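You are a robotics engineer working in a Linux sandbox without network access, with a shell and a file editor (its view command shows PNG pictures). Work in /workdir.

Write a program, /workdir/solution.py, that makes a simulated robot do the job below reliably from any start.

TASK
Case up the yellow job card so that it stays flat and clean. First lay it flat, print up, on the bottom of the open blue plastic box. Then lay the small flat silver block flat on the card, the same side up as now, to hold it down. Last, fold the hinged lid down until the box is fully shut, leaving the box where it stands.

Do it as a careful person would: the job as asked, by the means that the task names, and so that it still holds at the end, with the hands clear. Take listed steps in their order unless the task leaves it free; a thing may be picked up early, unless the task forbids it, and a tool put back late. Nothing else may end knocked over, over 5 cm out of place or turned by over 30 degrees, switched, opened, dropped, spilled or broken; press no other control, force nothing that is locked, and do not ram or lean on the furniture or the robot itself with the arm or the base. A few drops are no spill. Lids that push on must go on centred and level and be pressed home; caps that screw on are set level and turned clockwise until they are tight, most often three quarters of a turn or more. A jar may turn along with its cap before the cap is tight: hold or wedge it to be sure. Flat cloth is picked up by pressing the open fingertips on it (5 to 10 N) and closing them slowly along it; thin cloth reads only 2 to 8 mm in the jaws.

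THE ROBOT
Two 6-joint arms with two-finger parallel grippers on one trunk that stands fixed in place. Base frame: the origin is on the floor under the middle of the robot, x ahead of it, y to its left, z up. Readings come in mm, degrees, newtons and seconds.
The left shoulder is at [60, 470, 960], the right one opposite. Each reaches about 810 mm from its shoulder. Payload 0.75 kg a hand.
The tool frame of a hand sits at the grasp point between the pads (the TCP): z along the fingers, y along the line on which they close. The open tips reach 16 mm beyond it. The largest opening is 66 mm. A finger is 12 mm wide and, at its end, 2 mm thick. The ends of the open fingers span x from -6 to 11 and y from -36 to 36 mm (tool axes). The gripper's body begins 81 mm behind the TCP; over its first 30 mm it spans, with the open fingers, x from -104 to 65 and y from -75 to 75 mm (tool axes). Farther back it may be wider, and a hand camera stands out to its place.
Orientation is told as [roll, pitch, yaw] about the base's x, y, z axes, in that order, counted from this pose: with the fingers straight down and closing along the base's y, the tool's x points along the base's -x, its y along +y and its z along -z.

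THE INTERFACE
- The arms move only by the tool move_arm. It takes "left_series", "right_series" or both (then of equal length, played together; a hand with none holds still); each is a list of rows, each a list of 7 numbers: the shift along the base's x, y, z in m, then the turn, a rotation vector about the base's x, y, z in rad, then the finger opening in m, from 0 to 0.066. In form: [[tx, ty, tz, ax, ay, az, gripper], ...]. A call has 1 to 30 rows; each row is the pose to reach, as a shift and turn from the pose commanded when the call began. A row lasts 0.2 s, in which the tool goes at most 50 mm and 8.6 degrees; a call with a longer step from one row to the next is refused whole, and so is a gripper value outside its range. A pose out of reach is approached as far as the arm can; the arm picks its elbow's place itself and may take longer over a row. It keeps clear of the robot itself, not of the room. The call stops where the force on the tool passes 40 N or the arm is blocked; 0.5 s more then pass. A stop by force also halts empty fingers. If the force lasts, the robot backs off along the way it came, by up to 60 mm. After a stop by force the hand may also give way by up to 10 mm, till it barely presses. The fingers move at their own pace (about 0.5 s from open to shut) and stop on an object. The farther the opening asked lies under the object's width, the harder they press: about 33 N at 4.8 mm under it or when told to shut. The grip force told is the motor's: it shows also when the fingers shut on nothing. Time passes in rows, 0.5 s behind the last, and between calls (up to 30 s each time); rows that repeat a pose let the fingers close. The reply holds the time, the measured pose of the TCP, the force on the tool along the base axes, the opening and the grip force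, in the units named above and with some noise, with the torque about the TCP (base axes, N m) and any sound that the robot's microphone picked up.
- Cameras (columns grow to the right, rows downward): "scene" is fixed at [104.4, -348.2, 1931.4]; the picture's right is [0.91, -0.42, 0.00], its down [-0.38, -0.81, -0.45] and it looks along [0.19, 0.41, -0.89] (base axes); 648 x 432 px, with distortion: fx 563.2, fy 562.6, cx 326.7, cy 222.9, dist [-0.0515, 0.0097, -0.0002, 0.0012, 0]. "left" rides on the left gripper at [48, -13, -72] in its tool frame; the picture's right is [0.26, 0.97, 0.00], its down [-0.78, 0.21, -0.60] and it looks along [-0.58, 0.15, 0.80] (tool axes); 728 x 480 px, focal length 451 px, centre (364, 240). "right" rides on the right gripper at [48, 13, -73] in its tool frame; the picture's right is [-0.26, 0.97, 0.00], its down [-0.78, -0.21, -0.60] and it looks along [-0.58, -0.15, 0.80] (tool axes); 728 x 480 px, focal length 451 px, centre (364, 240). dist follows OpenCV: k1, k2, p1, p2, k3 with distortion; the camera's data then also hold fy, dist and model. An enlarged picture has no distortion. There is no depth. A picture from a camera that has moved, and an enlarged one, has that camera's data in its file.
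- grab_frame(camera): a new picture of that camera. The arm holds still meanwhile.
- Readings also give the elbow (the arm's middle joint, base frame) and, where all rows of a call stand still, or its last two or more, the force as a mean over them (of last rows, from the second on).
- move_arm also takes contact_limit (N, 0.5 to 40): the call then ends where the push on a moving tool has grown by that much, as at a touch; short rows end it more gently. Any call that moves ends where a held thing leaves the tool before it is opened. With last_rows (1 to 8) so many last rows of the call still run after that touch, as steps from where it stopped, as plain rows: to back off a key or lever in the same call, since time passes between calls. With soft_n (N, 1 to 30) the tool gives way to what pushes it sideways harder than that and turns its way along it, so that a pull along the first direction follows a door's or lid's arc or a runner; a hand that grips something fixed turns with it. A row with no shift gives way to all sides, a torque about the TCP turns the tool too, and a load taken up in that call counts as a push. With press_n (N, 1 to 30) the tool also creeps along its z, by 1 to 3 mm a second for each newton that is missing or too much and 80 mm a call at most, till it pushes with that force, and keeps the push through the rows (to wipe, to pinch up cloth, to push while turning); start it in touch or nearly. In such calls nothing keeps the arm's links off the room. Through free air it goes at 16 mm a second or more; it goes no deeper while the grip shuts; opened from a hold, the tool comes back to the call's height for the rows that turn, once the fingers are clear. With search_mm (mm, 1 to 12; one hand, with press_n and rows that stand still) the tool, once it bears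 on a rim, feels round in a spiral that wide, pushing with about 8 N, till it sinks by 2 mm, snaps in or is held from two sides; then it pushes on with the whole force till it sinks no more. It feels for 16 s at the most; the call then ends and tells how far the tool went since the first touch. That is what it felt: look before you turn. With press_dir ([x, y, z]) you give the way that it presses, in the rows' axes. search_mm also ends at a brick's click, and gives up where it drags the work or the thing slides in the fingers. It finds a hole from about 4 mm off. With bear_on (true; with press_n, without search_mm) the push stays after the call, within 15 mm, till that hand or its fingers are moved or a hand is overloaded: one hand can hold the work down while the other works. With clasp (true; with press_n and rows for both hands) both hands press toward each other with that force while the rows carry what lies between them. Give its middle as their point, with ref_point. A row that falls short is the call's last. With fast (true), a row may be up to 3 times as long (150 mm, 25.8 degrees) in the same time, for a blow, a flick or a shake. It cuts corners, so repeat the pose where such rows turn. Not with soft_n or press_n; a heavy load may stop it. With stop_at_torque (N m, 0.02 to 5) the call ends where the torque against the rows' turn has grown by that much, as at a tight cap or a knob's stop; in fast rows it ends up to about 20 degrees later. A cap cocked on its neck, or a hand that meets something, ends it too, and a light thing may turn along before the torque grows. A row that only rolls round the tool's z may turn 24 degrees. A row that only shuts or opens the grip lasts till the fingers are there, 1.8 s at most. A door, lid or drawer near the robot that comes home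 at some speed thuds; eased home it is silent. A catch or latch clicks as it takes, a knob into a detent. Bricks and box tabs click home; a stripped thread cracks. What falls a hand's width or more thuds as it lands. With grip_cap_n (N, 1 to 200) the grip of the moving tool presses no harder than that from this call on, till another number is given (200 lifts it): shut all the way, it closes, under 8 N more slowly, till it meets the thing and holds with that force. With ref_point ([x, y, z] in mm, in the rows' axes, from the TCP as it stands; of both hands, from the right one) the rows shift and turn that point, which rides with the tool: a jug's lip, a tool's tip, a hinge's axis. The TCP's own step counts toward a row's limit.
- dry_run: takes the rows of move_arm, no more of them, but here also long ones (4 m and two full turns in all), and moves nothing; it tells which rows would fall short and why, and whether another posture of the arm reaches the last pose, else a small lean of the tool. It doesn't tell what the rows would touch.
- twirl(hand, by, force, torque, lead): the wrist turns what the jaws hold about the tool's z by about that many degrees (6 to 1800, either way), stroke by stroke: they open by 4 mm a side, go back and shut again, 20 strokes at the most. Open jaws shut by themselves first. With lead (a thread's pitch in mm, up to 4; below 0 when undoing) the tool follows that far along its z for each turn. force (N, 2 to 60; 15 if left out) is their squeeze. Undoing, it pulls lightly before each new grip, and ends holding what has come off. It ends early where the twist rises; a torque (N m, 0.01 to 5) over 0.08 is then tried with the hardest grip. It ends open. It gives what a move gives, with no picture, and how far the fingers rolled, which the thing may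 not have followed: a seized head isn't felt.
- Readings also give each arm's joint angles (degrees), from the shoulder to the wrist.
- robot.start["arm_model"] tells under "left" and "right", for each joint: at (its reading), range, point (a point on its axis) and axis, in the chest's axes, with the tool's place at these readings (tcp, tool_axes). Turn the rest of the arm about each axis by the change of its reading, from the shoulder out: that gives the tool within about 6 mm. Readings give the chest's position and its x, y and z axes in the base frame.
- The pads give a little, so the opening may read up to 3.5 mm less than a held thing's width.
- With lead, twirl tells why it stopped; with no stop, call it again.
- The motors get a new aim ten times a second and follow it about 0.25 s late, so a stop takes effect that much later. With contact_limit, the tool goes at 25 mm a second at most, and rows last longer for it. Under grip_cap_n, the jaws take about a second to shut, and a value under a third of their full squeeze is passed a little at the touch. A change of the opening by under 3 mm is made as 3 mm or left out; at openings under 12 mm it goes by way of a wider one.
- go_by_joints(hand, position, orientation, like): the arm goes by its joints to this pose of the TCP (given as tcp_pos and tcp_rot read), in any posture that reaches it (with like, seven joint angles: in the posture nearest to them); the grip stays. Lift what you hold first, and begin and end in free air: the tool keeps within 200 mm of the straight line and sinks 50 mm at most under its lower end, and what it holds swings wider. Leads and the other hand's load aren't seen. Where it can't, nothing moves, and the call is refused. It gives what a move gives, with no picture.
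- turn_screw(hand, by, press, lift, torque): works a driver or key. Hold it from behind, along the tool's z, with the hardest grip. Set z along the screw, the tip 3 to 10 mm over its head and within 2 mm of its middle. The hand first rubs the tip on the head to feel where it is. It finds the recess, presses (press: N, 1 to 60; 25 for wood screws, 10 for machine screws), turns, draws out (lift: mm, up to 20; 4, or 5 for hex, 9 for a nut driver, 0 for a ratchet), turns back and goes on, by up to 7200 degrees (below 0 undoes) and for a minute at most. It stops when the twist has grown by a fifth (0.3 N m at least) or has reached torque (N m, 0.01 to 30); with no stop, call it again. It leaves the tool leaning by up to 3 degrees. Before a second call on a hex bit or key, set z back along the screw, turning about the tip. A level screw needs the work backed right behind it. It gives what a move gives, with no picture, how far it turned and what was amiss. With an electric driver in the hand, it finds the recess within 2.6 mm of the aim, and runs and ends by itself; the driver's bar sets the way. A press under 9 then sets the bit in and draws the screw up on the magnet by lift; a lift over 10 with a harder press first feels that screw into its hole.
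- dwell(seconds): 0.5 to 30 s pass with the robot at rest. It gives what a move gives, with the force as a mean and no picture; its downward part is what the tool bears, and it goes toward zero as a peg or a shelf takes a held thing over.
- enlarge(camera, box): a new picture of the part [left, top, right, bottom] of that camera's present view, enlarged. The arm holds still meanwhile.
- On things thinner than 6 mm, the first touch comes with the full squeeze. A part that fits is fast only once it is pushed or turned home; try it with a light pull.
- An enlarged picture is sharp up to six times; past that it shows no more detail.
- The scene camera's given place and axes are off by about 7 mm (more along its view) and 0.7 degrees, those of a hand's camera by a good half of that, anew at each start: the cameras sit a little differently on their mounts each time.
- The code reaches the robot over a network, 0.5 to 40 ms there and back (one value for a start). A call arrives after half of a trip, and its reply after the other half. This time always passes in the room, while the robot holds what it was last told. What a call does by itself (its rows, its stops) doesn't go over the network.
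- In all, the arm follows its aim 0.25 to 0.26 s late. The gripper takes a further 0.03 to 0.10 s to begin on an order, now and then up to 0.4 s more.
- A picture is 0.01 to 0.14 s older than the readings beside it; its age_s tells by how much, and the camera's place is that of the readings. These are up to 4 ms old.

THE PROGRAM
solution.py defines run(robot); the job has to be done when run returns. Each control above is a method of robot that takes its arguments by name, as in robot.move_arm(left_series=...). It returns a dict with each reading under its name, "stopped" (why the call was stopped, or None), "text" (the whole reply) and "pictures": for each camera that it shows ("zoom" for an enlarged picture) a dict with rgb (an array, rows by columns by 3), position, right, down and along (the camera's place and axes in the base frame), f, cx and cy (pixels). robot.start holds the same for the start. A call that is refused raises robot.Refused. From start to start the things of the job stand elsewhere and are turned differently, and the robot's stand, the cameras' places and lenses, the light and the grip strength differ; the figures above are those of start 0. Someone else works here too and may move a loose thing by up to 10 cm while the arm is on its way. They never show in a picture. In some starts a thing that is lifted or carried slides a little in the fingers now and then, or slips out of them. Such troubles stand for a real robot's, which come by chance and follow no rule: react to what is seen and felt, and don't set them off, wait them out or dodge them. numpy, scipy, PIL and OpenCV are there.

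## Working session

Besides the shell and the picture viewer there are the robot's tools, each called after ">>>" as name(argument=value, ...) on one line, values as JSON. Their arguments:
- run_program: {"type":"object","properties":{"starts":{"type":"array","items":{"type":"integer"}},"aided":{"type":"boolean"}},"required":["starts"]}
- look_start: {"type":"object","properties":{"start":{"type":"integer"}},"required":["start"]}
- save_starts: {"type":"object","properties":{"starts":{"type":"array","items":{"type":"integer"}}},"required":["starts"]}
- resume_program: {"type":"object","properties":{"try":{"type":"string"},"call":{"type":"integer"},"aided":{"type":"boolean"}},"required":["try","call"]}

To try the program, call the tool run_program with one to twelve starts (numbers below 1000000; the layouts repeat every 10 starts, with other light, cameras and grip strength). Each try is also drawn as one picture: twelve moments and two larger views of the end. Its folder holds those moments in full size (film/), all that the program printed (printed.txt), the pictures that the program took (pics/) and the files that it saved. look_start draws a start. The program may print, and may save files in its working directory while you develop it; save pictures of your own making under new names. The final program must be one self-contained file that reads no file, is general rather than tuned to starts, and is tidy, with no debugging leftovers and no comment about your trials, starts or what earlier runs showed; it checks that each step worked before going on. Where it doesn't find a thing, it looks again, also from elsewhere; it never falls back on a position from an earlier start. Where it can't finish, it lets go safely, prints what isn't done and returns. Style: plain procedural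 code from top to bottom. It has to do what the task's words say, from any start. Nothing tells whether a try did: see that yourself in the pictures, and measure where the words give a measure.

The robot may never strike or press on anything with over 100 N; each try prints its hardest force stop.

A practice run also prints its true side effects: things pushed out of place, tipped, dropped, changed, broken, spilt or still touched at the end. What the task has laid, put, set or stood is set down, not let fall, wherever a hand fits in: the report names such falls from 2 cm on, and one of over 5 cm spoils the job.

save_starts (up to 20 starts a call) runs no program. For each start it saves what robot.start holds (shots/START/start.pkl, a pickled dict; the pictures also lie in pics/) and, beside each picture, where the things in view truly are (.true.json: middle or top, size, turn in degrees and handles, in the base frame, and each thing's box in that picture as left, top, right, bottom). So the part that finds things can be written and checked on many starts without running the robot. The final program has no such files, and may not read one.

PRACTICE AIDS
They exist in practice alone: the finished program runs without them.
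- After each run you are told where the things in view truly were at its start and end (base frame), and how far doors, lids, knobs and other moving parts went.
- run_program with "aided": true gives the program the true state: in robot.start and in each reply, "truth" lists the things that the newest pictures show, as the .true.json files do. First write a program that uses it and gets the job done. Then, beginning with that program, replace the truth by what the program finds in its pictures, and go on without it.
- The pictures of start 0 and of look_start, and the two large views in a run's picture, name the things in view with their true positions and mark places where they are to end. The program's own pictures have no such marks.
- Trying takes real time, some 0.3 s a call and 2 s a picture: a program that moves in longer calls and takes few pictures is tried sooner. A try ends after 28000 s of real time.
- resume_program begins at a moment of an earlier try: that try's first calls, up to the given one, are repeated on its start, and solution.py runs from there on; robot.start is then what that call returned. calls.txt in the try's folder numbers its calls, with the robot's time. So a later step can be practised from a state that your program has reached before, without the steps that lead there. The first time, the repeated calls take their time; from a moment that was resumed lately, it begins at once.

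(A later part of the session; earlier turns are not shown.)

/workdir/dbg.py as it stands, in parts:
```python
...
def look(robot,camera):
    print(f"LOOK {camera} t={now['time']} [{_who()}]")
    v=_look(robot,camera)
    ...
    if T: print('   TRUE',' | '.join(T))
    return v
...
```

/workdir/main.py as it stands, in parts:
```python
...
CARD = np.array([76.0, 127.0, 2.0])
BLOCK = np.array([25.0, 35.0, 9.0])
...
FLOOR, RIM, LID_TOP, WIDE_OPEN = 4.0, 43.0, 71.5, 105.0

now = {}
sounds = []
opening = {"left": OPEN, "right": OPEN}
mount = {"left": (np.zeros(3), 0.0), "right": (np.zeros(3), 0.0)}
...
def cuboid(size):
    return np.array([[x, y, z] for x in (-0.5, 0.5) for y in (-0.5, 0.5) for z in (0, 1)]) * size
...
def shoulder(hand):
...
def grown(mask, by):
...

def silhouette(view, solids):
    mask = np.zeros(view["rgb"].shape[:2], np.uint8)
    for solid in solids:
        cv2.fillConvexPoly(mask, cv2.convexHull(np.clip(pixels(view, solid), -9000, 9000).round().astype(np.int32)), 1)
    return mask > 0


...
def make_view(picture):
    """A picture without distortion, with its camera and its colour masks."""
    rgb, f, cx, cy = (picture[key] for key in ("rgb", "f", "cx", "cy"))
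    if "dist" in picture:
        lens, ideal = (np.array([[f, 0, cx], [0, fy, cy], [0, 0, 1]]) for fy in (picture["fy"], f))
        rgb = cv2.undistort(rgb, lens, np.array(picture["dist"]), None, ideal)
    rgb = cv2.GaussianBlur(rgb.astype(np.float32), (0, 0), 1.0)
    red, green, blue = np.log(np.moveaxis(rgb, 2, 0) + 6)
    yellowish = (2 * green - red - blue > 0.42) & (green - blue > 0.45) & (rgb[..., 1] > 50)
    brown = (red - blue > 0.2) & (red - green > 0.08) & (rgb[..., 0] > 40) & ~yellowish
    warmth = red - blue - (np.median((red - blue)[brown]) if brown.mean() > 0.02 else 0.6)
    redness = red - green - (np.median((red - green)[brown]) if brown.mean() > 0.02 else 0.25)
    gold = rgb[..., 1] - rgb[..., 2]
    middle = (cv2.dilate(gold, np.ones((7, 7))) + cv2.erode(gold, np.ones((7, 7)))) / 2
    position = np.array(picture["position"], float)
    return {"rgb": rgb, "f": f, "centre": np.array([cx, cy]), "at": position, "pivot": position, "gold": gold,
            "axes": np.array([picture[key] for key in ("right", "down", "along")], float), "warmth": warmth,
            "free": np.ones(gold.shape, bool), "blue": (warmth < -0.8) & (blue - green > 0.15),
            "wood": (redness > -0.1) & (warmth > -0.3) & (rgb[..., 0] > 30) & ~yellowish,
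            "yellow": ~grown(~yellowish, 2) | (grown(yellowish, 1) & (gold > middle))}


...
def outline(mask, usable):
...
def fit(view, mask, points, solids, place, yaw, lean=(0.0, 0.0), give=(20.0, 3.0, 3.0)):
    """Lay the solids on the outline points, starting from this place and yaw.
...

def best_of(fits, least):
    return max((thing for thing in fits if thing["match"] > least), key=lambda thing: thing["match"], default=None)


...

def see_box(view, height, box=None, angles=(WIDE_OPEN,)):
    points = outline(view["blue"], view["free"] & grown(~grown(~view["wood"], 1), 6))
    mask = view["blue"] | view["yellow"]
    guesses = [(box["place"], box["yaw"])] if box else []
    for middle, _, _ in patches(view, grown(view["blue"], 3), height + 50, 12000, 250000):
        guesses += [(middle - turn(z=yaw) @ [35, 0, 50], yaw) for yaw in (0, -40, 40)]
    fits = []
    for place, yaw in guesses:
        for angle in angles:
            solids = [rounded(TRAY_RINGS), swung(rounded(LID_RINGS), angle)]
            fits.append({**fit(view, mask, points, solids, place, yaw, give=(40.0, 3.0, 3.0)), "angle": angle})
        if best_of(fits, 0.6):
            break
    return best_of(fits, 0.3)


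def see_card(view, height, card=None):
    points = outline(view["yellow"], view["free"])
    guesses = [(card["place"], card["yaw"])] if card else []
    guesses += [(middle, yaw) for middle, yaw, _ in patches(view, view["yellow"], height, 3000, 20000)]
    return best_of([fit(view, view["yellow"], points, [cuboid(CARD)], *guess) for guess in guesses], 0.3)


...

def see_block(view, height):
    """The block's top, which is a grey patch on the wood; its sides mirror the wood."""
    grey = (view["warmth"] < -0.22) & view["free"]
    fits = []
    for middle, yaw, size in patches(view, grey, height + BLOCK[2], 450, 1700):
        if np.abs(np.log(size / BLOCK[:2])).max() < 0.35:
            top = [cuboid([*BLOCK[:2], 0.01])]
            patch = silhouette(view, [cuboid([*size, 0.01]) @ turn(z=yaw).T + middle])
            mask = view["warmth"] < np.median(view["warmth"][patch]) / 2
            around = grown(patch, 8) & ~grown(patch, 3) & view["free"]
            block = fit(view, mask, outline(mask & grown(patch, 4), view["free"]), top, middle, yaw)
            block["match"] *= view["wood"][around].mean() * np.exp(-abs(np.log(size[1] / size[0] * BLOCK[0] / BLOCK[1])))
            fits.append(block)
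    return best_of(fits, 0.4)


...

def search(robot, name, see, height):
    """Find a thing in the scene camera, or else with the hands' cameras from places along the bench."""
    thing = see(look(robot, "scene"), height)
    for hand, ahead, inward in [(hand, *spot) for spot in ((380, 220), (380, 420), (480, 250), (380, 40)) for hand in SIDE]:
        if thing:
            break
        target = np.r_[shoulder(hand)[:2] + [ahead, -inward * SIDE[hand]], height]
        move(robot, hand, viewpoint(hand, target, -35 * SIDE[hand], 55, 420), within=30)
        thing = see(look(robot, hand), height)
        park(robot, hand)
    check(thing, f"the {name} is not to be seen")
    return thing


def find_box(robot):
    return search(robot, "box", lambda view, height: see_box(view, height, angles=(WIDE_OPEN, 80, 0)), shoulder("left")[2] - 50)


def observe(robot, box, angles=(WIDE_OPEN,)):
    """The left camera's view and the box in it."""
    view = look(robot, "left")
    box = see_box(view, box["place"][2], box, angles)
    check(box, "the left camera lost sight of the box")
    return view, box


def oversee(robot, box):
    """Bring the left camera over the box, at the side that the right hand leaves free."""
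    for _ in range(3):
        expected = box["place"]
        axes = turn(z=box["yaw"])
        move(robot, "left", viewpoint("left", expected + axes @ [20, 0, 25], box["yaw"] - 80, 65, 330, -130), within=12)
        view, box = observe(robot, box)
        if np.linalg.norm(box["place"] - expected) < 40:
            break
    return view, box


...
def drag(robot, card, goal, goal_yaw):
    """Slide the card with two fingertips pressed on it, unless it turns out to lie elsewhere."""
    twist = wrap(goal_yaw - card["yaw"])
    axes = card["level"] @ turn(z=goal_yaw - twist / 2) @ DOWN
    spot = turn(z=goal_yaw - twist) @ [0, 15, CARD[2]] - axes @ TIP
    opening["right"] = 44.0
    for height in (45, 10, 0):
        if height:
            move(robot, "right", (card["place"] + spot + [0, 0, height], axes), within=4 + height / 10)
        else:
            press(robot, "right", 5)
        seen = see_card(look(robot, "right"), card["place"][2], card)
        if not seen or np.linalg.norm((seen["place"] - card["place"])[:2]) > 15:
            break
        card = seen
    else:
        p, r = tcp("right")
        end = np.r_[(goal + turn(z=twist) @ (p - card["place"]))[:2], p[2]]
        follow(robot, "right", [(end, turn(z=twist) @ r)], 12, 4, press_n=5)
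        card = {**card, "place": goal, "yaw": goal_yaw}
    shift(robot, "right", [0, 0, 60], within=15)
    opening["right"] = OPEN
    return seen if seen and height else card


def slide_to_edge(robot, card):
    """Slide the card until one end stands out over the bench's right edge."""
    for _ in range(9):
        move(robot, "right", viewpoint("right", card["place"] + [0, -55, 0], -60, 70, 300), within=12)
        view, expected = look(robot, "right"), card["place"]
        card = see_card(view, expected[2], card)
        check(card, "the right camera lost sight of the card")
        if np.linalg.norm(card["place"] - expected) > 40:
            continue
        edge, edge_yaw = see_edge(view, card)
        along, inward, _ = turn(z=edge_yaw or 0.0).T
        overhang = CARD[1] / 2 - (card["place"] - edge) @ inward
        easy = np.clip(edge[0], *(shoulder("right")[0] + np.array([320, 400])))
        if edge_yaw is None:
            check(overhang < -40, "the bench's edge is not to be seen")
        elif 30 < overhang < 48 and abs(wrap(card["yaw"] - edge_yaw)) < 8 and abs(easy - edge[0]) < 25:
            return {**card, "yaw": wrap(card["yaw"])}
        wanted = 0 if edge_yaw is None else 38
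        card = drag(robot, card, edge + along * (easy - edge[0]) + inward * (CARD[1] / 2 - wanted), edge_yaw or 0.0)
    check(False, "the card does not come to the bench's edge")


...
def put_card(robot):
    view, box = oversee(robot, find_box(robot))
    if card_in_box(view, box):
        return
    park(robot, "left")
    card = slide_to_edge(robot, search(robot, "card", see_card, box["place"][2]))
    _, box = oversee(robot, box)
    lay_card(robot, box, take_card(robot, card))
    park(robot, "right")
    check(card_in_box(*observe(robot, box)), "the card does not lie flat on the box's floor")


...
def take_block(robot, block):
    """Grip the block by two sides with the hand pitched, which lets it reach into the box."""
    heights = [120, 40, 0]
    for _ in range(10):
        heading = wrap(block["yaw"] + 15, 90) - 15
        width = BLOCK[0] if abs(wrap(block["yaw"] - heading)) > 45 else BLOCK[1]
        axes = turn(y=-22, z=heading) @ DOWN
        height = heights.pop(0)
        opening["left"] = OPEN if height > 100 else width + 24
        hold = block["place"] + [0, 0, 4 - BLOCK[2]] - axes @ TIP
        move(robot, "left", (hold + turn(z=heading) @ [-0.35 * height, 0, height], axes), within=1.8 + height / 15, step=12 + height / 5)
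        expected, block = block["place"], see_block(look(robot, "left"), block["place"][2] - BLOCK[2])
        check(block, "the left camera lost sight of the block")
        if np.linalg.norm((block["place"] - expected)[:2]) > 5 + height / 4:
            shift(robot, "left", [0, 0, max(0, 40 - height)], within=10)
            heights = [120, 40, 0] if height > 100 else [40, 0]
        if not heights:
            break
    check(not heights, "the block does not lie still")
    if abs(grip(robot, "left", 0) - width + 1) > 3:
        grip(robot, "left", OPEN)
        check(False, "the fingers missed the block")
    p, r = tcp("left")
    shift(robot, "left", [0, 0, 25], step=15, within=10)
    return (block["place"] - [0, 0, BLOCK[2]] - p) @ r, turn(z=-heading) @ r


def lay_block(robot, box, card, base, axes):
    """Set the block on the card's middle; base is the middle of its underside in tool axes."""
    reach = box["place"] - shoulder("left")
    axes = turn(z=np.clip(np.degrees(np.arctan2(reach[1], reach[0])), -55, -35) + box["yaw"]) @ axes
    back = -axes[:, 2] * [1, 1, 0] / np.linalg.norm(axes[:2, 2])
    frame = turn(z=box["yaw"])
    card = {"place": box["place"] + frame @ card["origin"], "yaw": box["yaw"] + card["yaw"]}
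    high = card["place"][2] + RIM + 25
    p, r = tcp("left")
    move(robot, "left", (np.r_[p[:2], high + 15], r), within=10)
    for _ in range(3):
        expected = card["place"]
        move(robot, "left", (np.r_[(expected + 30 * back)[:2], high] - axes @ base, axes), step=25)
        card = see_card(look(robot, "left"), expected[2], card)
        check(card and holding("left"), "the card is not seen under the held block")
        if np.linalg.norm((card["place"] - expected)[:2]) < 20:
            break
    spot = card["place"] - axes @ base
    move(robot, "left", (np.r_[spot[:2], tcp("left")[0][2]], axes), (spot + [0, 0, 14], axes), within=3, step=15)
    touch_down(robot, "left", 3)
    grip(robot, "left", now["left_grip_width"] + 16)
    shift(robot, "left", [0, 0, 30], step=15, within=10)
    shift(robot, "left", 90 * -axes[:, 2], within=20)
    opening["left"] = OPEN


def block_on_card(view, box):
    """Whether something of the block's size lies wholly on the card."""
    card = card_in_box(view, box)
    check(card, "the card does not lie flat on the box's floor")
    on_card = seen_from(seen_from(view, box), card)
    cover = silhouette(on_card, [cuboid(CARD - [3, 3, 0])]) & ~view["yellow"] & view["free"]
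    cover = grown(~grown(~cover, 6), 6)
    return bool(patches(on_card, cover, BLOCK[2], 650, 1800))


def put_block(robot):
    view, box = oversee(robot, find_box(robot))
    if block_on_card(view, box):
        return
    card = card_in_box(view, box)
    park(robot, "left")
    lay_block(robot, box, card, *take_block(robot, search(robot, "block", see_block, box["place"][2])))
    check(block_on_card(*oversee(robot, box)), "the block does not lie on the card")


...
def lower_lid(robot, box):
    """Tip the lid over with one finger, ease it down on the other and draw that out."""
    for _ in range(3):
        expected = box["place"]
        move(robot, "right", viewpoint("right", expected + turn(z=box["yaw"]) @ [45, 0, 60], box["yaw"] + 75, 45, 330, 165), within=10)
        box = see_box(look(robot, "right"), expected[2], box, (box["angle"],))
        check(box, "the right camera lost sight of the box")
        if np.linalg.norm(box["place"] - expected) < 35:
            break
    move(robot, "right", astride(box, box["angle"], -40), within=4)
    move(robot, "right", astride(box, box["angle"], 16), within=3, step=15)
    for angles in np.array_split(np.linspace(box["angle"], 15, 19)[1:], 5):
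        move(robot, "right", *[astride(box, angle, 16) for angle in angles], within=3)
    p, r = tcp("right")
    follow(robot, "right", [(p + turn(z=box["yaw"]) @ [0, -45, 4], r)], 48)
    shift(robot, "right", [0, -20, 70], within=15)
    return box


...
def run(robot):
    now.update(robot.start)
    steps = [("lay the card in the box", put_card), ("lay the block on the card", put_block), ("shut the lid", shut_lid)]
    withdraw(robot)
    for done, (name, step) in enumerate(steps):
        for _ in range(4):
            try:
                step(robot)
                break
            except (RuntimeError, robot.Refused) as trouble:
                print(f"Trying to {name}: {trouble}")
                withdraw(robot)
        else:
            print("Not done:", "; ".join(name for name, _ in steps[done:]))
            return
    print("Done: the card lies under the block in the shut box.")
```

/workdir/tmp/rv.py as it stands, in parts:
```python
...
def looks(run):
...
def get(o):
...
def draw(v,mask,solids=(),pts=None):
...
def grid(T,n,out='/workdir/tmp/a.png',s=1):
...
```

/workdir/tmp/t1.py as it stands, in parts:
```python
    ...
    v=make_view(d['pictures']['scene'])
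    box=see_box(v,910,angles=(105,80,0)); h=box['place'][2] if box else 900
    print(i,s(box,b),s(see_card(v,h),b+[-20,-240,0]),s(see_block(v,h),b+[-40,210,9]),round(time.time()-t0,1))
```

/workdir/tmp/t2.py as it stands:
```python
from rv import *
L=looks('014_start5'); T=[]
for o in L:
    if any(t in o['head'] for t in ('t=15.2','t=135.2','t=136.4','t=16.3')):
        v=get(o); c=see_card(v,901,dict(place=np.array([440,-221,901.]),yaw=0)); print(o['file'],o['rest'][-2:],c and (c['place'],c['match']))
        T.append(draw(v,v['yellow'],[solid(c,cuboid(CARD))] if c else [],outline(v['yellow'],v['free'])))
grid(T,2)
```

View /workdir/tmp/a.png

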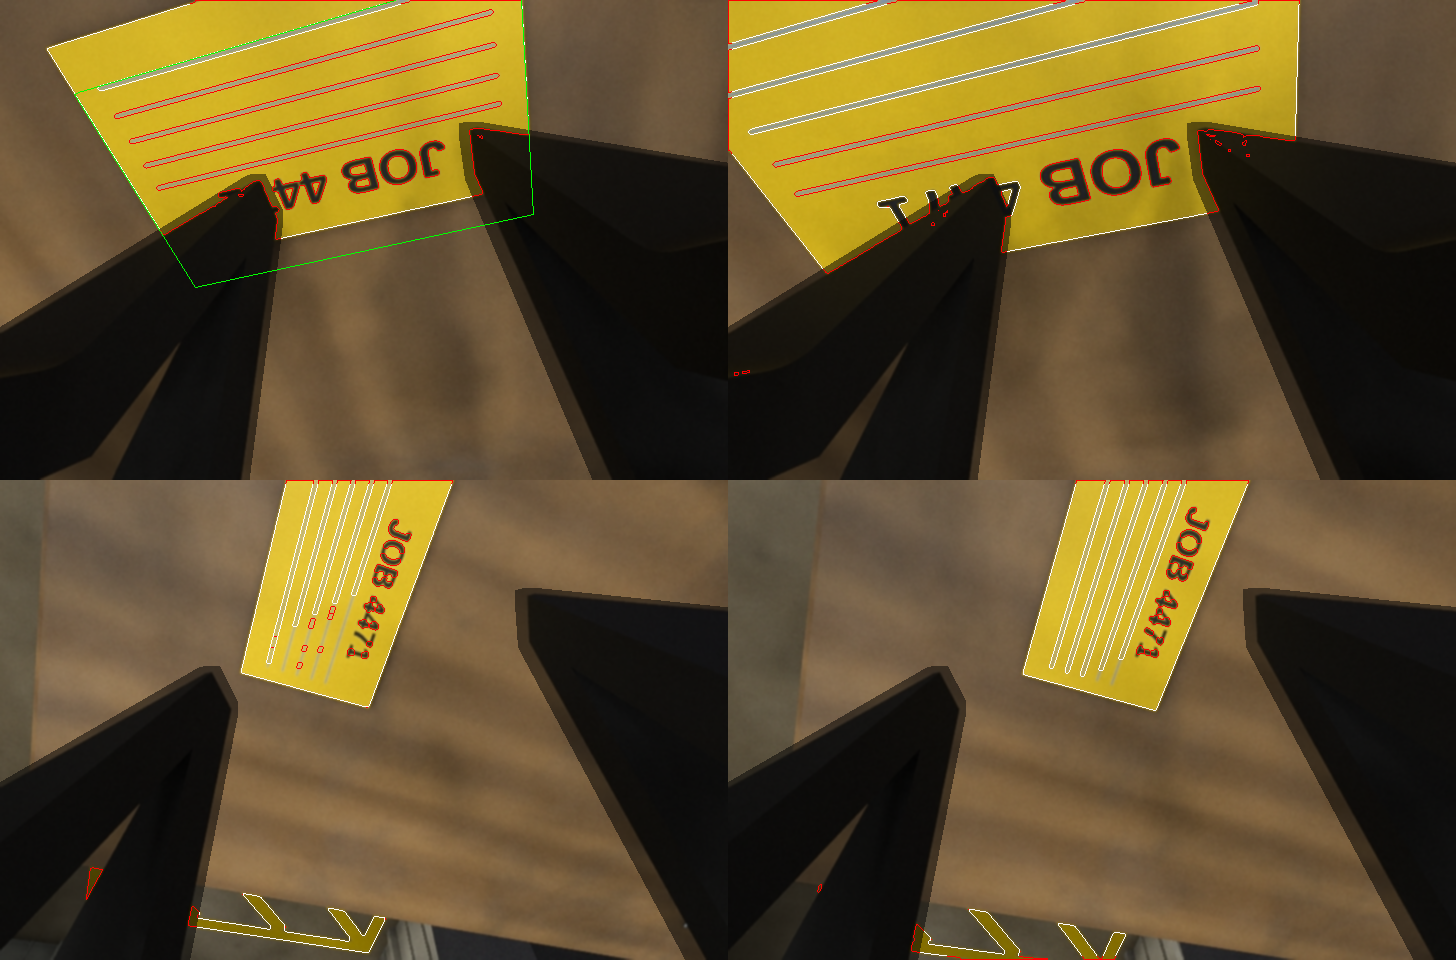

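```bash
cd /workdir && python3 - <<'E'
s=open('main.py').read()
def rep(a,b,n=1):
    global s
    assert s.count(a)>=1,a
    if n: assert s.count(a)==n,(a,s.count(a))
    s=s.replace(a,b)
rep('now = {}\n','now = {}\nbench = {}\n')
rep('''def silhouette(''','''def shrunk(mask, by):
    return ~grown(~mask, by)


def silhouette(''')
rep('''"yellow": ~grown(~yellowish, 2) | (grown(yellowish, 1) & (gold > middle))}''','''"yellow": shrunk(grown(shrunk(yellowish, 2) | (grown(shrunk(yellowish, 1), 2) & (gold > middle)), 6), 6)}''')
rep('grown(~grown(~view["wood"], 1), 6)','grown(shrunk(view["wood"], 1), 6)')
rep('cover = grown(~grown(~cover, 6), 6)','cover = grown(shrunk(cover, 6), 6)')
rep('def see_box(view, height, box=None','def see_box(view, box=None')
rep('3), height + 50, 12000','3), bench["height"] + 50, 12000')
rep('''    return best_of(fits, 0.3)


def see_card(view, height, card=None):''','''    return best_of(fits, 0.3, bench["height"], bench["doubt"])


def see_card(view, card=None):''')
rep('''view["yellow"], height, 3000, 20000)]
    return best_of([fit(view, view["yellow"], points, [cuboid(CARD)], *guess) for guess in guesses], 0.3)''','''view["yellow"], bench["height"], 3000, 20000)]
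    fits = [fit(view, view["yellow"], points, [cuboid(CARD)], *guess) for guess in guesses]
    return best_of(fits, 0.3, bench["height"], bench["doubt"])''')
rep('''def best_of(fits, least):
    return max((thing for thing in fits if thing["match"] > least), key=lambda thing: thing["match"], default=None)''','''def best_of(fits, least, height=0.0, doubt=np.inf):
    good = [thing for thing in fits if thing["match"] > least and abs(thing["place"][2] - height) < doubt]
    return max(good, key=lambda thing: thing["match"], default=None)''')
rep('def see_block(view, height):','def see_block(view):')
rep('grey, height + BLOCK[2], 450','grey, bench["height"] + BLOCK[2], 450')
rep('return best_of(fits, 0.4)\n','return best_of(fits, 0.4, bench["height"] + BLOCK[2], bench["doubt"])\n')
rep('def search(robot, name, see, height):','def search(robot, name, see):')
rep('see(look(robot, "scene"), height)','see(look(robot, "scene"))')
rep('SIDE[hand]], height]','SIDE[hand]], bench["height"]]')
rep('see(look(robot, hand), height)','see(look(robot, hand))')
rep('lambda view, height: see_box(view, height, angles=(WIDE_OPEN, 80, 0)), shoulder("left")[2] - 50)','lambda view: see_box(view, angles=(WIDE_OPEN, 80, 0)))')
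rep('see_box(view, box["place"][2], box, angles)','see_box(view, box, angles)')
rep('''expected + axes @ [20, 0, 25], box["yaw"] - 80, 65, 330, -130)''','''expected + axes @ [32, 0, 28], box["yaw"] - 80, 65, 345, -130)''')
rep('''< 40:
            break
    return view, box''','''< 40:
            break
    bench.update(height=box["place"][2], doubt=25.0)
    return view, box''')
rep('see_card(look(robot, "right"), card["place"][2], card)','see_card(look(robot, "right"), card)',2)
rep('[0, -55, 0], -60, 70, 300)','[0, -45, 0], -60, 65, 345)')
rep('see_card(view, expected[2], card)','see_card(view, card)')
rep('see_card, box["place"][2])','see_card)')
rep('see_block(look(robot, "left"), block["place"][2] - BLOCK[2])','see_block(look(robot, "left"))')
rep('see_card(look(robot, "left"), expected[2], card)','see_card(look(robot, "left"), card)')
rep('see_block, box["place"][2])','see_block)')
rep('see_box(look(robot, "right"), expected[2], box,','see_box(look(robot, "right"), box,')
rep('''    now.update(robot.start)
''','''    now.update(robot.start)
    bench.update(height=shoulder("left")[2] - 50, doubt=200.0)
''')
open('main.py','w').write(s)
E
cd tmp; sed -i 's/see_card(v,901,/see_card(v,/; s/^L=looks/bench.update(height=900,doubt=25); L=looks/; s/o\[.rest.\]\[-2:\],//' t2.py; python3 t2.py; cd ..; sed -i "s/box=see_box(v,910,angles=(105,80,0)); h=box\['place'\]\[2\] if box else 900/bench.update(height=910,doubt=200); box=see_box(v,angles=(105,80,0)); bench.update(height=900,doubt=25)/; s/see_card(v,h)/see_card(v)/; s/see_block(v,h)/see_block(v)/" tmp/t1.py; python3 tmp/t1.py | awk '/NONE/ || NR%8==0'; cat main.py dbg.py > solution.py
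```

```text
/workdir/runs/014_start5/pics/016_right.png (array([ 440.3, -223.3,  901.7]), np.float64(0.5042805998275139))
/workdir/runs/014_start5/pics/018_right.png None
/workdir/runs/014_start5/pics/144_right.png (array([ 440.9, -220.7,  902.7]), np.float64(0.7354145435981061))
/workdir/runs/014_start5/pics/146_right.png (array([ 439.7, -222. ,  900.1]), np.float64(0.6983358852134142))
7 [ 13.  11. -15.] -0 0.98 105       [ 9.  8. -0.] -0 0.95              [13.  4.  0.] -90 0.76             0.2
15 [ 4.  1. -3.] 1 0.98 105           [ 4. 12.  7.] 1 0.93               [ -2. -16.   5.] 90 0.91           0.3
21 [9. 1. 4.] -0 0.94 105             [-9.  2.  7.] -0 0.84              NONE                           0.2
23 [ 11. -18.  -4.] 1 0.98 105        [ 3. -2.  0.] 0 0.93               [-10.  14.   5.] -88 0.93          0.3
30 [14. 23.  5.] -0 0.98 105          [3. 4. 5.] 0 0.91                  NONE                           0.2
31 [ 18.  14. -11.] -1 0.98 105       [ 9. 10. -5.] -1 0.96              [17.  0.  1.] -91 0.72             0.2
38 [-9.  4. 10.] 1 0.98 105           [-20.  -2.   9.] 1 0.94            NONE                           0.2
39 [ -1.   4. -13.] -0 0.98 105       [-5.  4. -1.] -0 0.95              [-1.  3.  2.] 89 0.83              0.2
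```

>>> run_program(starts=[5], aided=true)

```text
start 5: the program ran to its end; ended at 138 s after 124 calls; force stops 0; side effects: gauge block tipped; gauge block is still touched; gauge block doesn't lie flat; picture: runs/015_start5/film.png
truly, at the start (base frame, mm): job card middle [440.0, -220.0, 901.0], turned -90.0 degrees; lunch box top [460.0, 20.0, 904.0], turned -90.0 degrees; gauge block middle [420.0, 230.0, 904.0], turned 0.0 degrees; lunch box lid middle [572.0, 20.0, 1010.0], turned to 105.0 degrees (shut 0.0, open 105.0); parts carton middle [460.0, 520.0, 935.0], turned -88.0 degrees; parts carton middle [460.0, 780.0, 935.0], turned -90.0 degrees
truly, at the end (base frame, mm): job card middle [459.0, 42.0, 905.0], turned -90.0 degrees; lunch box top [460.0, 20.0, 904.0], turned -90.0 degrees; gauge block middle [475.0, 115.0, 1073.0], turned 0.0 degrees; lunch box lid middle [572.0, 20.0, 1010.0], turned to 105.0 degrees (shut 0.0, open 105.0); lunch box middle [460.0, 20.0, 922.0], turned -90.0 degrees; rubber stamp middle [620.0, 200.0, 939.0], turned -90.0 degrees; stamps drawer middle [496.0, 50.0, 764.0], slid to 0.0 (shut 0.0, open 368.0); ink pad middle [800.0, 200.0, 908.0], turned 0.0 degrees; parts carton middle [460.0, 520.0, 935.0], turned -88.0 degrees
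truly, parts that move: lunch box lid turns from 0 (shut) to 105 (open) degrees: 105 at the start, 105 to 105 on the way, 105 at the end; stamps drawer slides from 0 (shut) to 368 (open) mm: 0 at the start, 0 to 0 on the way, 0 at the end; job clock mode dial turns from 0 (shut) to 70 (open) degrees: -0 at the start, -0 to -0 on the way, -0 at the end
aw>touch_down>press] [ 477.3  130.9 1143.5] err [  2.6  -0.9 -21.1] 1.5 F 17 w 23.9 2
 l t=117.7 [withdraw>touch_down>press] [ 479.2  130.2 1126.5] err [  1.9  -0.7 -17. ] 0.9 F 25 w 23.9 2
 l t=119.3 [withdraw>touch_down>press] [ 480.4  129.8 1112.7] err [  1.2  -0.4 -13.8] 0.5 F 30 w 23.9 2
 l t=120.8 [withdraw>touch_down>press] [ 479.7  129.9 1102.1] err [ -0.7   0.1 -10.6] 0.0 F 30 w 23.9 2
 l t=122.4 [withdraw>touch_down>press] [ 478.9  130.3 1093.1] err [-0.8  0.4 -9. ] 0.0 F 27 w 23.9 2
 l t=124.0 [withdraw>touch_down>press] [ 479.   130.5 1083.5] err [ 0.1  0.2 -9.6] 0.1 F 23 w 23.9 2
The left hand could not withdraw: the hand found nothing to rest on
 r t=124.7 [withdraw>park] [ 298.5 -411.  1149.5] err [0. 0. 0.] 0.0 F 15 w 65.9 
 r t=125.5 [withdraw>park] [ 298.3 -410.2 1149.8] err [-1.6 -0.1 -0.1] 0.1 F 2 w 65.9 
LOOK scene t=125.5 [put_block>find_box>search]
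   TRUE  card [459.0, 42.0, 905.0] -90.0 t0 | block [476.0, 117.0, 1074.0] 1.0 t75 | x lid [572.0, 20.0, 1010.0] 105.0 t | h box [460.0, 20.0, 922.0] -90.0 t0
   see_box [460.5  21.  898.2] yaw -1.3 lean [-0.   0.8] m 0.94 105.0
 l t=126.8 [put_block>oversee] [ 473.9  132.4 1175.7] err [-2.2  3.5 16.6] 2.2 F 28 w 23.9 
 l t=127.5 [put_block>oversee] [ 473.6  130.8 1162.8] err [-1.7  1.5  4.3] 0.4 F 6 w 23.9 
LOOK left t=127.5 [put_block>oversee>observe]
   TRUE  card [459.0, 42.0, 905.0] -90.0 t0 | block [471.0, 117.0, 1153.0] -1.0 t74 | x lid [572.0, 20.0, 1010.0] 105.0 t | h box [460.0, 20.0, 922.0] -90.0 t0
   see_box None
Trying to lay the block on the card: the left camera lost sight of the box
 l t=129.2 [withdraw>touch_down>press] [ 475.9  129.2 1144.3] err [  2.3  -1.6 -18.5] 1.2 F 16 w 23.9 2
 l t=130.7 [withdraw>touch_down>press] [ 477.9  127.9 1126.1] err [  2.   -1.3 -18.2] 1.0 F 25 w 23.9 2
 l t=132.3 [withdraw>touch_down>press] [ 478.8  127.5 1111.6] err [  0.9  -0.4 -14.5] 0.5 F 29 w 23.9 2
 l t=133.8 [withdraw>touch_down>press] [ 478.7  127.4 1101.6] err [ -0.1  -0.1 -10. ] 0.1 F 29 w 23.9 2
 l t=135.4 [withdraw>touch_down>press] [ 478.   127.8 1092.4] err [-0.7  0.4 -9.2] 0.2 F 28 w 23.9 2
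 l t=136.9 [withdraw>touch_down>press] [ 477.7  127.7 1082.1] err [ -0.3  -0.1 -10.3] 0.1 F 26 w 23.9 2
The left hand could not withdraw: the hand found nothing to rest on
 r t=137.7 [withdraw>park] [ 298.3 -410.2 1149.8] err [0. 0. 0.] 0.0 F 2 w 65.9 
 r t=138.4 [withdraw>park] [ 298.3 -410.1 1149.8] err [-1.6  0.  -0.1] 0.2 F 8 w 65.9 
Not done: lay the block on the card; shut the lid
```

```bash
cd /workdir && cat > tmp/p.sh <<'E'
#!/bin/bash
# p.sh run from to : compact log
sed -e 's/put_card>\|put_block>\|shut_lid>//; s/\.0\b//g; s/  */ /g; s/ | x lid \[[^]]*\]/ | lid/; s/ t0//g; s/np.float\(32\|64\)//g; s/array//g' /workdir/runs/$1/printed.txt | sed -n "${2:-1},${3:-9999}p" | cut -c1-${4:-170}
E
chmod +x tmp/p.sh; tmp/p.sh 015_start5 20 190
```

```text
LOOK right t=12.4 [slide_to_edge]
 calibrate (([-0.6, -1.5, 3.7]), (0.9027196))
 TRUE card [440, -220, 901] -90 | block [420, 230, 904] 0 | lid 105 t | h box [460, 20, 921] -90
 see_card [ 439.1 -223.3 900.2] yaw -0.8 lean [-0.5 2. ] m 0.98 
 see_edge (([ 439.1, -449.5, 900.2]), (0.16512296703240456))
 r t=15.1 [slide_to_edge>drag] [ 442.3 -205.1 968.9] err [-0.9 3.1 5.9] 1.2 F 7 w 44.1 
LOOK right t=15.1 [slide_to_edge>drag]
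 TRUE card [440, -220, 901] -90 | block [420, 230, 904] 0 | lid 105 t | h box [460, 20, 921] -90
 see_card [ 440.7 -224.1 901.3] yaw -1 lean [0.4 1.8] m 0.50 
 r t=16.1 [slide_to_edge>drag] [ 445.9 -208.6 928.3] err [ 1.1 0.4 -0.9] 0.4 F 7 w 44.1 
LOOK right t=16.1 [slide_to_edge>drag]
 TRUE card [440, -220, 901] -90 | block [420, 230, 904] 0 | lid 105 t | h box [460, 20, 921] -90
 see_card [ 440.5 -223.6 901.1] yaw -1.6 lean [0.4 1.8] m 0.36 
 r t=17.7 [slide_to_edge>drag>press] [ 447.2 -208.5 919.3] err [ 1.3 0.1 -9. ] 0.6 F 21 w 43.7 5
LOOK right t=17.7 [slide_to_edge>drag]
 TRUE card [441, -219, 901] -90 | block [420, 230, 904] 0 | lid 105 t | h box [460, 20, 921] -90
 see_card [ 441.8 -223.1 901.7] yaw -1.4 lean [0.2 1.9] m 0.32 
 r t=21.8 [slide_to_edge>drag] [ 445.5 -405. 918.9] err [ 1.3 4.4 -0.4] 0.6 F 18 w 44.3 5
 r t=22.7 [slide_to_edge>drag] [ 441.8 -411.9 962.4] err [ -3.7 -6.9 -16.5] 1.9 F 9 w 44.1 
 r t=23.5 [slide_to_edge>drag] [ 447.1 -406.7 978.9] err [ 1.6 -1.7 0. ] 0.2 F 10 w 44.1 
 r t=25.8 [slide_to_edge] [ 391.1 -373.1 1136.6] err [6.7 2.8 2.7] 2.6 F 9 w 65.9 
LOOK right t=25.8 [slide_to_edge]
 TRUE card [438, -421, 901] -89 | block [420, 230, 904] 0 | lid 105 t
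 see_card [ 428.4 -417. 899.5] yaw -0.1 lean [-0.5 0. ] m 0.86 
 see_edge (([ 428.4, -445.1, 899.5]), (-0.39984483838924206))
 l t=28.5 [oversee] [ 470.8 134. 1157.8] err [-2.3 5.5 -1.8] 2.2 F 24 w 65.9 
LOOK left t=28.5 [oversee>observe]
 calibrate (([-6. , -0.4, 1.7]), (0.7391823))
 TRUE card [438, -421, 901] -89 | block [420, 230, 904] 0 | lid 105 t | h box [460, 20, 921] -90
 see_box [458.8 18.4 898.7] yaw -0.8 lean [-0.3 -0.4] m 0.64 105
 r t=32.7 [take_card] [ 405.6 -529.6 970.9] err [-7.8 2.4 11.4] 2.1 F 14 w 65.9 
 r t=33.4 [take_card] [ 412.6 -534.2 961.9] err [-0.8 -2.2 2.4] 1 F 12 w 65.9 
LOOK right t=33.4 [take_card]
 TRUE card [438, -421, 901] -89 | block [420, 230, 904] 0 | lid 105 t | h box [460, 20, 921] -90
 see_card [ 448.2 -422.6 906.8] yaw -0.5 lean [ 1.6 -0.1] m 0.87 
 r t=34.5 [take_card] [ 428.3 -520.7 908.8] err [ 1.7 -0.7 1.2] 1.5 F 6 w 65.9 
 r t=35.6 [take_card] [ 434.9 -479.3 898.5] err [ -0.8 -0.3 -10.3] 1.6 F 13 w 65.9 
 r t=36.4 [take_card] [ 436. -478.3 906.9] err [ 0.3 0.7 -1.9] 0.4 F 16 w 65.9 
 r t=37.1 [take_card] [ 436.2 -478.3 907.3] err [ 0.5 0.7 -1.5] 0.4 F 13 w 65.9 
 r t=38.9 [take_card>grip] [ 436.1 -478.3 908.5] err [-0.1 0. 1.2] 0.3 F 8 w 1.3 
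 r t=39.8 [take_card] [ 437.8 -479.4 931.3] err [ 1.7 -1.1 -2.2] 0.2 F 16 w 1.3 
 r t=42.8 [lay_card] [ 439.3 -211.9 1029. ] err [-0.4 -1.6 -4.7] 2.1 F 8 w 1.3 
LOOK left t=42.8 [lay_card>observe]
 calibrate (([-6. , -0.7, 2.1]), (0.6990283))
 TRUE card [445, -165, 996] -89 t32 | block [420, 230, 904] 0 | lid 105 t | h box [460, 20, 921] -90
 see_box [458.1 21.2 898.4] yaw -0.9 lean [-0.1 -0.4] m 0.64 105
 r t=45.3 [lay_card] [ 439. -18.9 1033.8] err [-2.4 0.6 10.4] 1.7 F 15 w 1.3 
 r t=46 [lay_card] [ 442.5 -17.5 1028.5] err [1.1 2. 5.1] 0.9 F 4 w 1.3 
LOOK left t=46 [lay_card>observe]
 calibrate (([-5.8, -0.8, 1.8]), (0.64591825))
 TRUE card [451, 30, 999] -93 t30 | block [420, 230, 904] 0 | lid 105 t | h box [460, 20, 921] -90
 see_box [458.3 21.2 898.3] yaw -0.9 lean [-0.1 -0.4] m 0.50 105
LOOK left t=46 [lay_card>see_held_card>observe]
 calibrate (([-5.8, -0.8, 1.8]), (0.6443247))
 TRUE card [451, 31, 999] -93 t30 | block [420, 230, 904] 0 | lid 105 t | h box [460, 20, 921] -90
 see_box [458.3 21.1 898.4] yaw -0.9 lean [-0.1 -0.4] m 0.50 105
 see_card_in origin [ -9.7 10.1 100.4] rpy [-28.3 -2.1 -1.7] m 0.85
 tool in box [-21.6 -35.1 125.7] tip on card [-10. -36. 1.] tool yaw on card 10.5
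 r t=48.2 [lay_card] [451.8 -11.5 973.7] err [-0.8 -2.2 -6.9] 0.7 F 16 w 1.3 
 r t=49 [lay_card] [453.7 -10. 977.5] err [ 1.1 -0.7 -3.1] 0.5 F 15 w 1.3 
 r t=49.8 [lay_card] [453.5 -10.3 977.3] err [ 0.9 -1. -3.3] 0.6 F 12 w 1.3 
 r t=50.5 [lay_card] [453. -9. 978.8] err [ 0.4 0.3 -1.8] 0.4 F 10 w 1.3 
LOOK left t=50.5 [lay_card>see_held_card>observe]
 calibrate (([-5.8, -0.7, 1.8]), (0.66407394))
 TRUE card [458, 38, 947] -89 t31 | block [420, 230, 904] 0 | lid 105 t | h box [460, 20, 921] -90
 see_box [457.8 20.8 898.5] yaw -0.8 lean [-0. -0.5] m 0.58 105
 see_card_in origin [-1.8 17.9 48.3] rpy [-32.4 -0.6 0.7] m 0.84
 tool in box [-11.3 -26.7 77.6] tip on card [-10. -37. 1.] tool yaw on card 10.6
 r t=51.9 [lay_card] [452.8 -7.4 981. ] err [ 0.2 2.6 13.5] 1.6 F 7 w 1.3 
 r t=52.9 [lay_card] [451.6 -9.3 970.1] err [-1. 0.7 2.6] 0.4 F 5 w 1.3 
 r t=53.6 [lay_card] [452.4 -9.9 967.3] err [-0.2 0.1 -0.2] 0.2 F 6 w 1.3 
 r t=55 [lay_card>grip] [452.3 -10.6 965.6] err [-0.1 -0.7 -1.7] 0.6 F 3 w 14.3 
 r t=56.1 [lay_card] [456.4 -16.1 954.4] err [ 0.7 -2.4 -5.4] 0.5 F 18 w 30.2 
 r t=57.1 [lay_card] [456.5 -14.6 956.7] err [ 0.8 -0.9 -3.1] 0.6 F 16 w 30.2 
 r t=57.9 [lay_card] [456.4 -12.3 959.1] err [ 0.7 1.4 -0.7] 0.2 F 8 w 30.2 
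 r t=58.8 [lay_card] [453.9 -9.3 954.9] err [-1.9 -0.4 4.2] 0.8 F 20 w 50.2 
 r t=59.5 [lay_card] [456. -8.3 951.3] err [0.2 0.6 0.6] 0.5 F 21 w 50.2 
 r t=60.5 [lay_card] [454.8 -4.1 941.5] err [-0.5 -0.6 -0.2] 0.3 F 23 w 65.9 
LOOK left t=60.5 [lay_card>observe]
 calibrate (([-5.7, -0.8, 1.9]), (0.6605834))
 TRUE card [459, 42, 905] -90 | block [420, 230, 904] 0 | lid 105 t | h box [460, 20, 922] -90
 see_box [458. 20.5 899. ] yaw -0.8 lean [ 0.1 -0.4] m 0.47 105
 see_card_in origin [-1.1 20.7 10.4] rpy [-3.2 -2.1 0.8] m 0.78
 r t=62 [lay_card] [455.9 -3. 963.1] err [ 1.1 1.1 -8.4] 0.9 F 18 w 65.9 
 r t=63.2 [lay_card] [ 434.7 -25.3 1025.7] err [ 2.8 3.3 -9.3] 0.6 F 24 w 65.9 
 r t=64.3 [park] [ 425.4 -38.4 1127.9] err [ -9.3 -13.1 8. ] 1.4 F 29 w 65.9 
 r t=67.3 [park] [ 304.1 -406.3 1155.3] err [4.2 3.8 5.4] 1 F 14 w 65.9 
LOOK left t=67.3 [observe]
 calibrate (([-5.8, -0.7, 1.8]), (0.68702734))
 TRUE card [459, 42, 905] -90 | block [420, 230, 904] 0 | lid 105 t | h box [460, 20, 922] -90
 see_box [458.1 20.6 898.6] yaw -0.9 lean [ 0. -0.5] m 0.63 105
 see_card_in origin [-1.4 21.6 5.7] rpy [0.5 0.2 0.2] m 0.95
LOOK scene t=67.3 [find_box>search]
 TRUE card [459, 42, 905] -90 | block [420, 230, 904] 0 | lid 105 t | h box [460, 20, 922] -90
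 see_box [459.6 24.9 897.8] yaw -1.3 lean [-0.3 0.7] m 0.94 105
 l t=68.7 [oversee] [ 474. 129.5 1159.5] err [-1.2 -3.4 0.8] 0.4 F 5 w 65.9 
LOOK left t=68.7 [oversee>observe]
 calibrate (([-5.6, -0.4, 2. ]), (0.6994718))
 TRUE card [459, 42, 905] -90 | block [420, 230, 904] 0 | lid 105 t | h box [460, 20, 922] -90
 see_box [458.3 20.8 898.5] yaw -0.8 lean [-0. -0.5] m 0.59 105
 see_card_in origin [-1.3 21.7 6.3] rpy [0.6 0.3 0.3] m 0.93
 block_on_card False
 see_card_in origin [-1.3 21.7 6.3] rpy [0.6 0.3 0.3] m 0.93
 l t=69.7 [park] [ 474.1 129.6 1159.5] err [0.1 0.1 0. ] 0 F 11 w 65.9 
 l t=72.3 [park] [ 303.5 405.9 1153.1] err [ 3.6 -4. 3.2] 2.2 F 15 w 65.9 
LOOK scene t=72.3 [search]
 TRUE card [459, 42, 905] -90 | block [420, 230, 904] 0 | lid 105 t
 see_block [411.8 222.8 911.2] yaw -90.7 lean [0.5 0.1] m 0.92 
 l t=74.3 [take_block] [ 361.8 228.5 1045.5] err [-5.1 5.1 3.2] 1.2 F 6 w 65.9 
LOOK left t=74.3 [take_block]
 calibrate (([-5.6, -0.1, 1.4]), (0.7549674))
 TRUE card [459, 42, 905] -90 | block [420, 230, 904] 0 | lid 105 t | h box [460, 20, 922] -90
 see_block [415.1 227.8 915. ] yaw 89.4 lean [ 0.4 -0.1] m 0.64 
 l t=76.1 [take_block] [396.9 226. 966.1] err [-1.2 -2. -0. ] 0.4 F 6 w 48.9 
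LOOK left t=76.1 [take_block]
 TRUE card [459, 42, 905] -90 | block [420, 230, 904] 0 | lid 105 t | h box [460, 20, 922] -90
 see_block [417.7 229.4 910. ] yaw 89.7 lean [ 0.3 -0.4] m 0.97 
 l t=77.7 [take_block] [413.6 229.8 922. ] err [-1.2 0.4 0.9] 0.3 F 7 w 48.9 
LOOK left t=77.7 [take_block]
 TRUE card [459, 42, 905] -90 | block [420, 230, 904] 0 | lid 105 t | h box [460, 20, 922] -90
 see_block [419.2 230. 909.8] yaw 89.5 lean [ 0.3 -0.5] m 0.98 
 l t=79.8 [take_block>grip] [414.2 230.5 920.2] err [ 0.6 0.7 -1.8] 0.2 F 10 w 23.9 
 l t=80.7 [take_block] [412.7 232. 926.1] err [ -1.5 1.5 -19.1] 2 F 9 w 23.9 
 l t=81.8 [take_block] [415.2 229.3 945.3] err [ 1. -1.2 0.1] 0.7 F 11 w 23.9 
 l t=82.7 [lay_block] [416.8 228.3 987.1] err [ 1.6 -1. -0.7] 0.2 F 9 w 23.9 
 l t=84.8 [lay_block] [ 436.3 74. 1003.8] err [ 1.4 4.7 11.6] 1.9 F 19 w 23.9 
 l t=85.6 [lay_block] [434.7 68.1 993.4] err [-0.2 -1.2 1.2] 0.4 F 21 w 23.9 
LOOK left t=85.6 [lay_block]
 TRUE card [459, 42, 905] -90 | block [439, 64, 979] -50 | lid 105 t | h box [460, 20, 922] -90
 see_card None
Trying to lay the block on the card: the card is not seen under the held block
 l t=87.3 [withdraw>touch_down>press] [435.7 66.5 987.9] err [ 1. -1.6 -5.5] 0.3 F 6 w 23.9 2
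 l t=88.9 [withdraw>touch_down>press] [435.6 66.4 978.4] err [-0.1 -0.1 -9.5] 0.1 F 5 w 23.9 2
 l t=90.4 [withdraw>touch_down>press] [435.5 66.7 968.9] err [-0.1 0.3 -9.5] 0.1 F 7 w 23.9 2
 l t=92 [withdraw>touch_down>press] [435.1 66.9 962.2] err [-0.4 0.2 -6.7] 0.1 F 6 w 23.9 2
 l t=93.5 [withdraw>touch_down>press] [435.3 67.2 956.3] err [ 0.2 0.3 -5.9] 0 F 6 w 23.9 2
 l t=95.1 [withdraw>touch_down>press] [435.5 66.9 950.6] err [ 0.2 -0.3 -5.7] 0.1 F 6 w 23.9 2
The left hand could not withdraw: the hand found nothing to rest on
 r t=95.9 [withdraw>park] [ 303.4 -407.9 1155.3] err [0. 0. 0.] 0 F 14 w 65.9 
 r t=96.6 [withdraw>park] [ 298.6 -410.9 1150. ] err [-1.3 -0.8 0.1] 0.5 F 15 w 65.9 
LOOK scene t=96.6 [find_box>search]
 TRUE card [459, 42, 905] -90 | block [440, 63, 936] -49 t1 | lid 105 t | h box [460, 20, 922] -90
 see_box [462.9 18.3 900.1] yaw -1.2 lean [0.1 0.9] m 0.71 105
 l t=100.6 [oversee] [ 479.1 123.8 1144.5] err [ 0.8 -2.5 -16.5] 2 F 14 w 23.9 
 l t=101.3 [oversee] [ 478. 125.2 1147.8] err [ 3.1 -2.5 -10.8] 1.3 F 33 w 23.9 
LOOK left t=101.3 [oversee>observe]
 TRUE card [459, 42, 905] -90 | block [475, 112, 1139] 0 t75 | lid 105 t | h box [460, 20, 922] -90
 see_box [457. 18.9 901.1] yaw -0.7 lean [ 0.5 -0.5] m 0.33 105
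 see_card_in None
Trying to lay the block on the card: the card does not lie flat on the box's floor
 l t=103.3 [withdraw>touch_down>press] [ 477. 125.4 1139.3] err [-1. 0.2 -8.5] 0.3 F 33 w 23.9 2
 l t=104.8 [withdraw>touch_down>press] [ 477. 125.7 1130.6] err [ 0. 0.3 -8.7] 0.1 F 31 w 23.9 2
 l t=106.4 [withdraw>touch_down>press] [ 476.2 125.9 1120.5] err [ -0.8 0.2 -10.1] 0.2 F 30 w 23.9 2
 l t=107.9 [withdraw>touch_down>press] [ 475.4 126.1 1111. ] err [-0.8 0.2 -9.5] 0 F 28 w 23.9 2
 l t=109.5 [withdraw>touch_down>press] [ 475. 126.4 1101.7] err [-0.4 0.3 -9.3] 0.1 F 28 w 23.9 2
 l t=111 [withdraw>touch_down>press] [ 474.7 126.7 1091.5] err [ -0.3 0.3 -10.2] 0.1 F 22 w 23.9 2
The left hand could not withdraw: the hand found nothing to rest on
 r t=111.8 [withdraw>park] [ 298.7 -410.9 1149.5] err [0. 0. 0.] 0 F 15 w 65.9 
 r t=112.5 [withdraw>park] [ 298.5 -411. 1149.5] err [-1.4 -0.9 -0.4] 0.1 F 16 w 65.9 
LOOK scene t=112.5 [find_box>search]
 TRUE card [459, 42, 905] -90 | block [472, 113, 1082] 0 t75 | lid 105 t | h box [460, 20, 922] -90
 see_box [459.9 22.7 898. ] yaw -1.3 lean [-0.1 0.7] m 0.94 105
 l t=113.8 [oversee] [ 472.3 132.2 1176.1] err [-3.2 1.5 17.2] 2.2 F 29 w 23.9 
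 l t=114.5 [oversee] [ 474.7 131.8 1164.6] err [-0.8 1.1 5.7] 0.6 F 6 w 23.9 
LOOK left t=114.5 [oversee>observe]
 TRUE card [459, 42, 905] -90 | block [472, 118, 1156] -1 t75 | lid 105 t | h box [460, 20, 922] -90
 see_box None
Trying to lay the block on the card: the left camera lost sight of the box
 l t=116.2 [withdraw>touch_down>press] [ 477.3 130.9 1143.5] err [ 2.6 -0.9 -21.1] 1.5 F 17 w 23.9 2
 l t=117.7 [withdraw>touch_down>press] [ 479.2 130.2 1126.5] err [ 1.9 -0.7 -17. ] 0.9 F 25 w 23.9 2
 l t=119.3 [withdraw>touch_down>press] [ 480.4 129.8 1112.7] err [ 1.2 -0.4 -13.8] 0.5 F 30 w 23.9 2
```

```bash
cd /workdir/tmp && cat > t2.py <<'E'
from rv import *
bench.update(height=900,doubt=25); L=looks('015_start5'); T=[]
for o in L:
    if any(t in o['head'] for t in ('t=85.6','t=25.8','t=60.5','t=50.5')):
        v=get(o); T.append(draw(v,v['yellow'],[],outline(v['yellow'],v['free'])))
grid(T[:4],2,s=.8)
E
python3 t2.py
```

```text
(no output)
```

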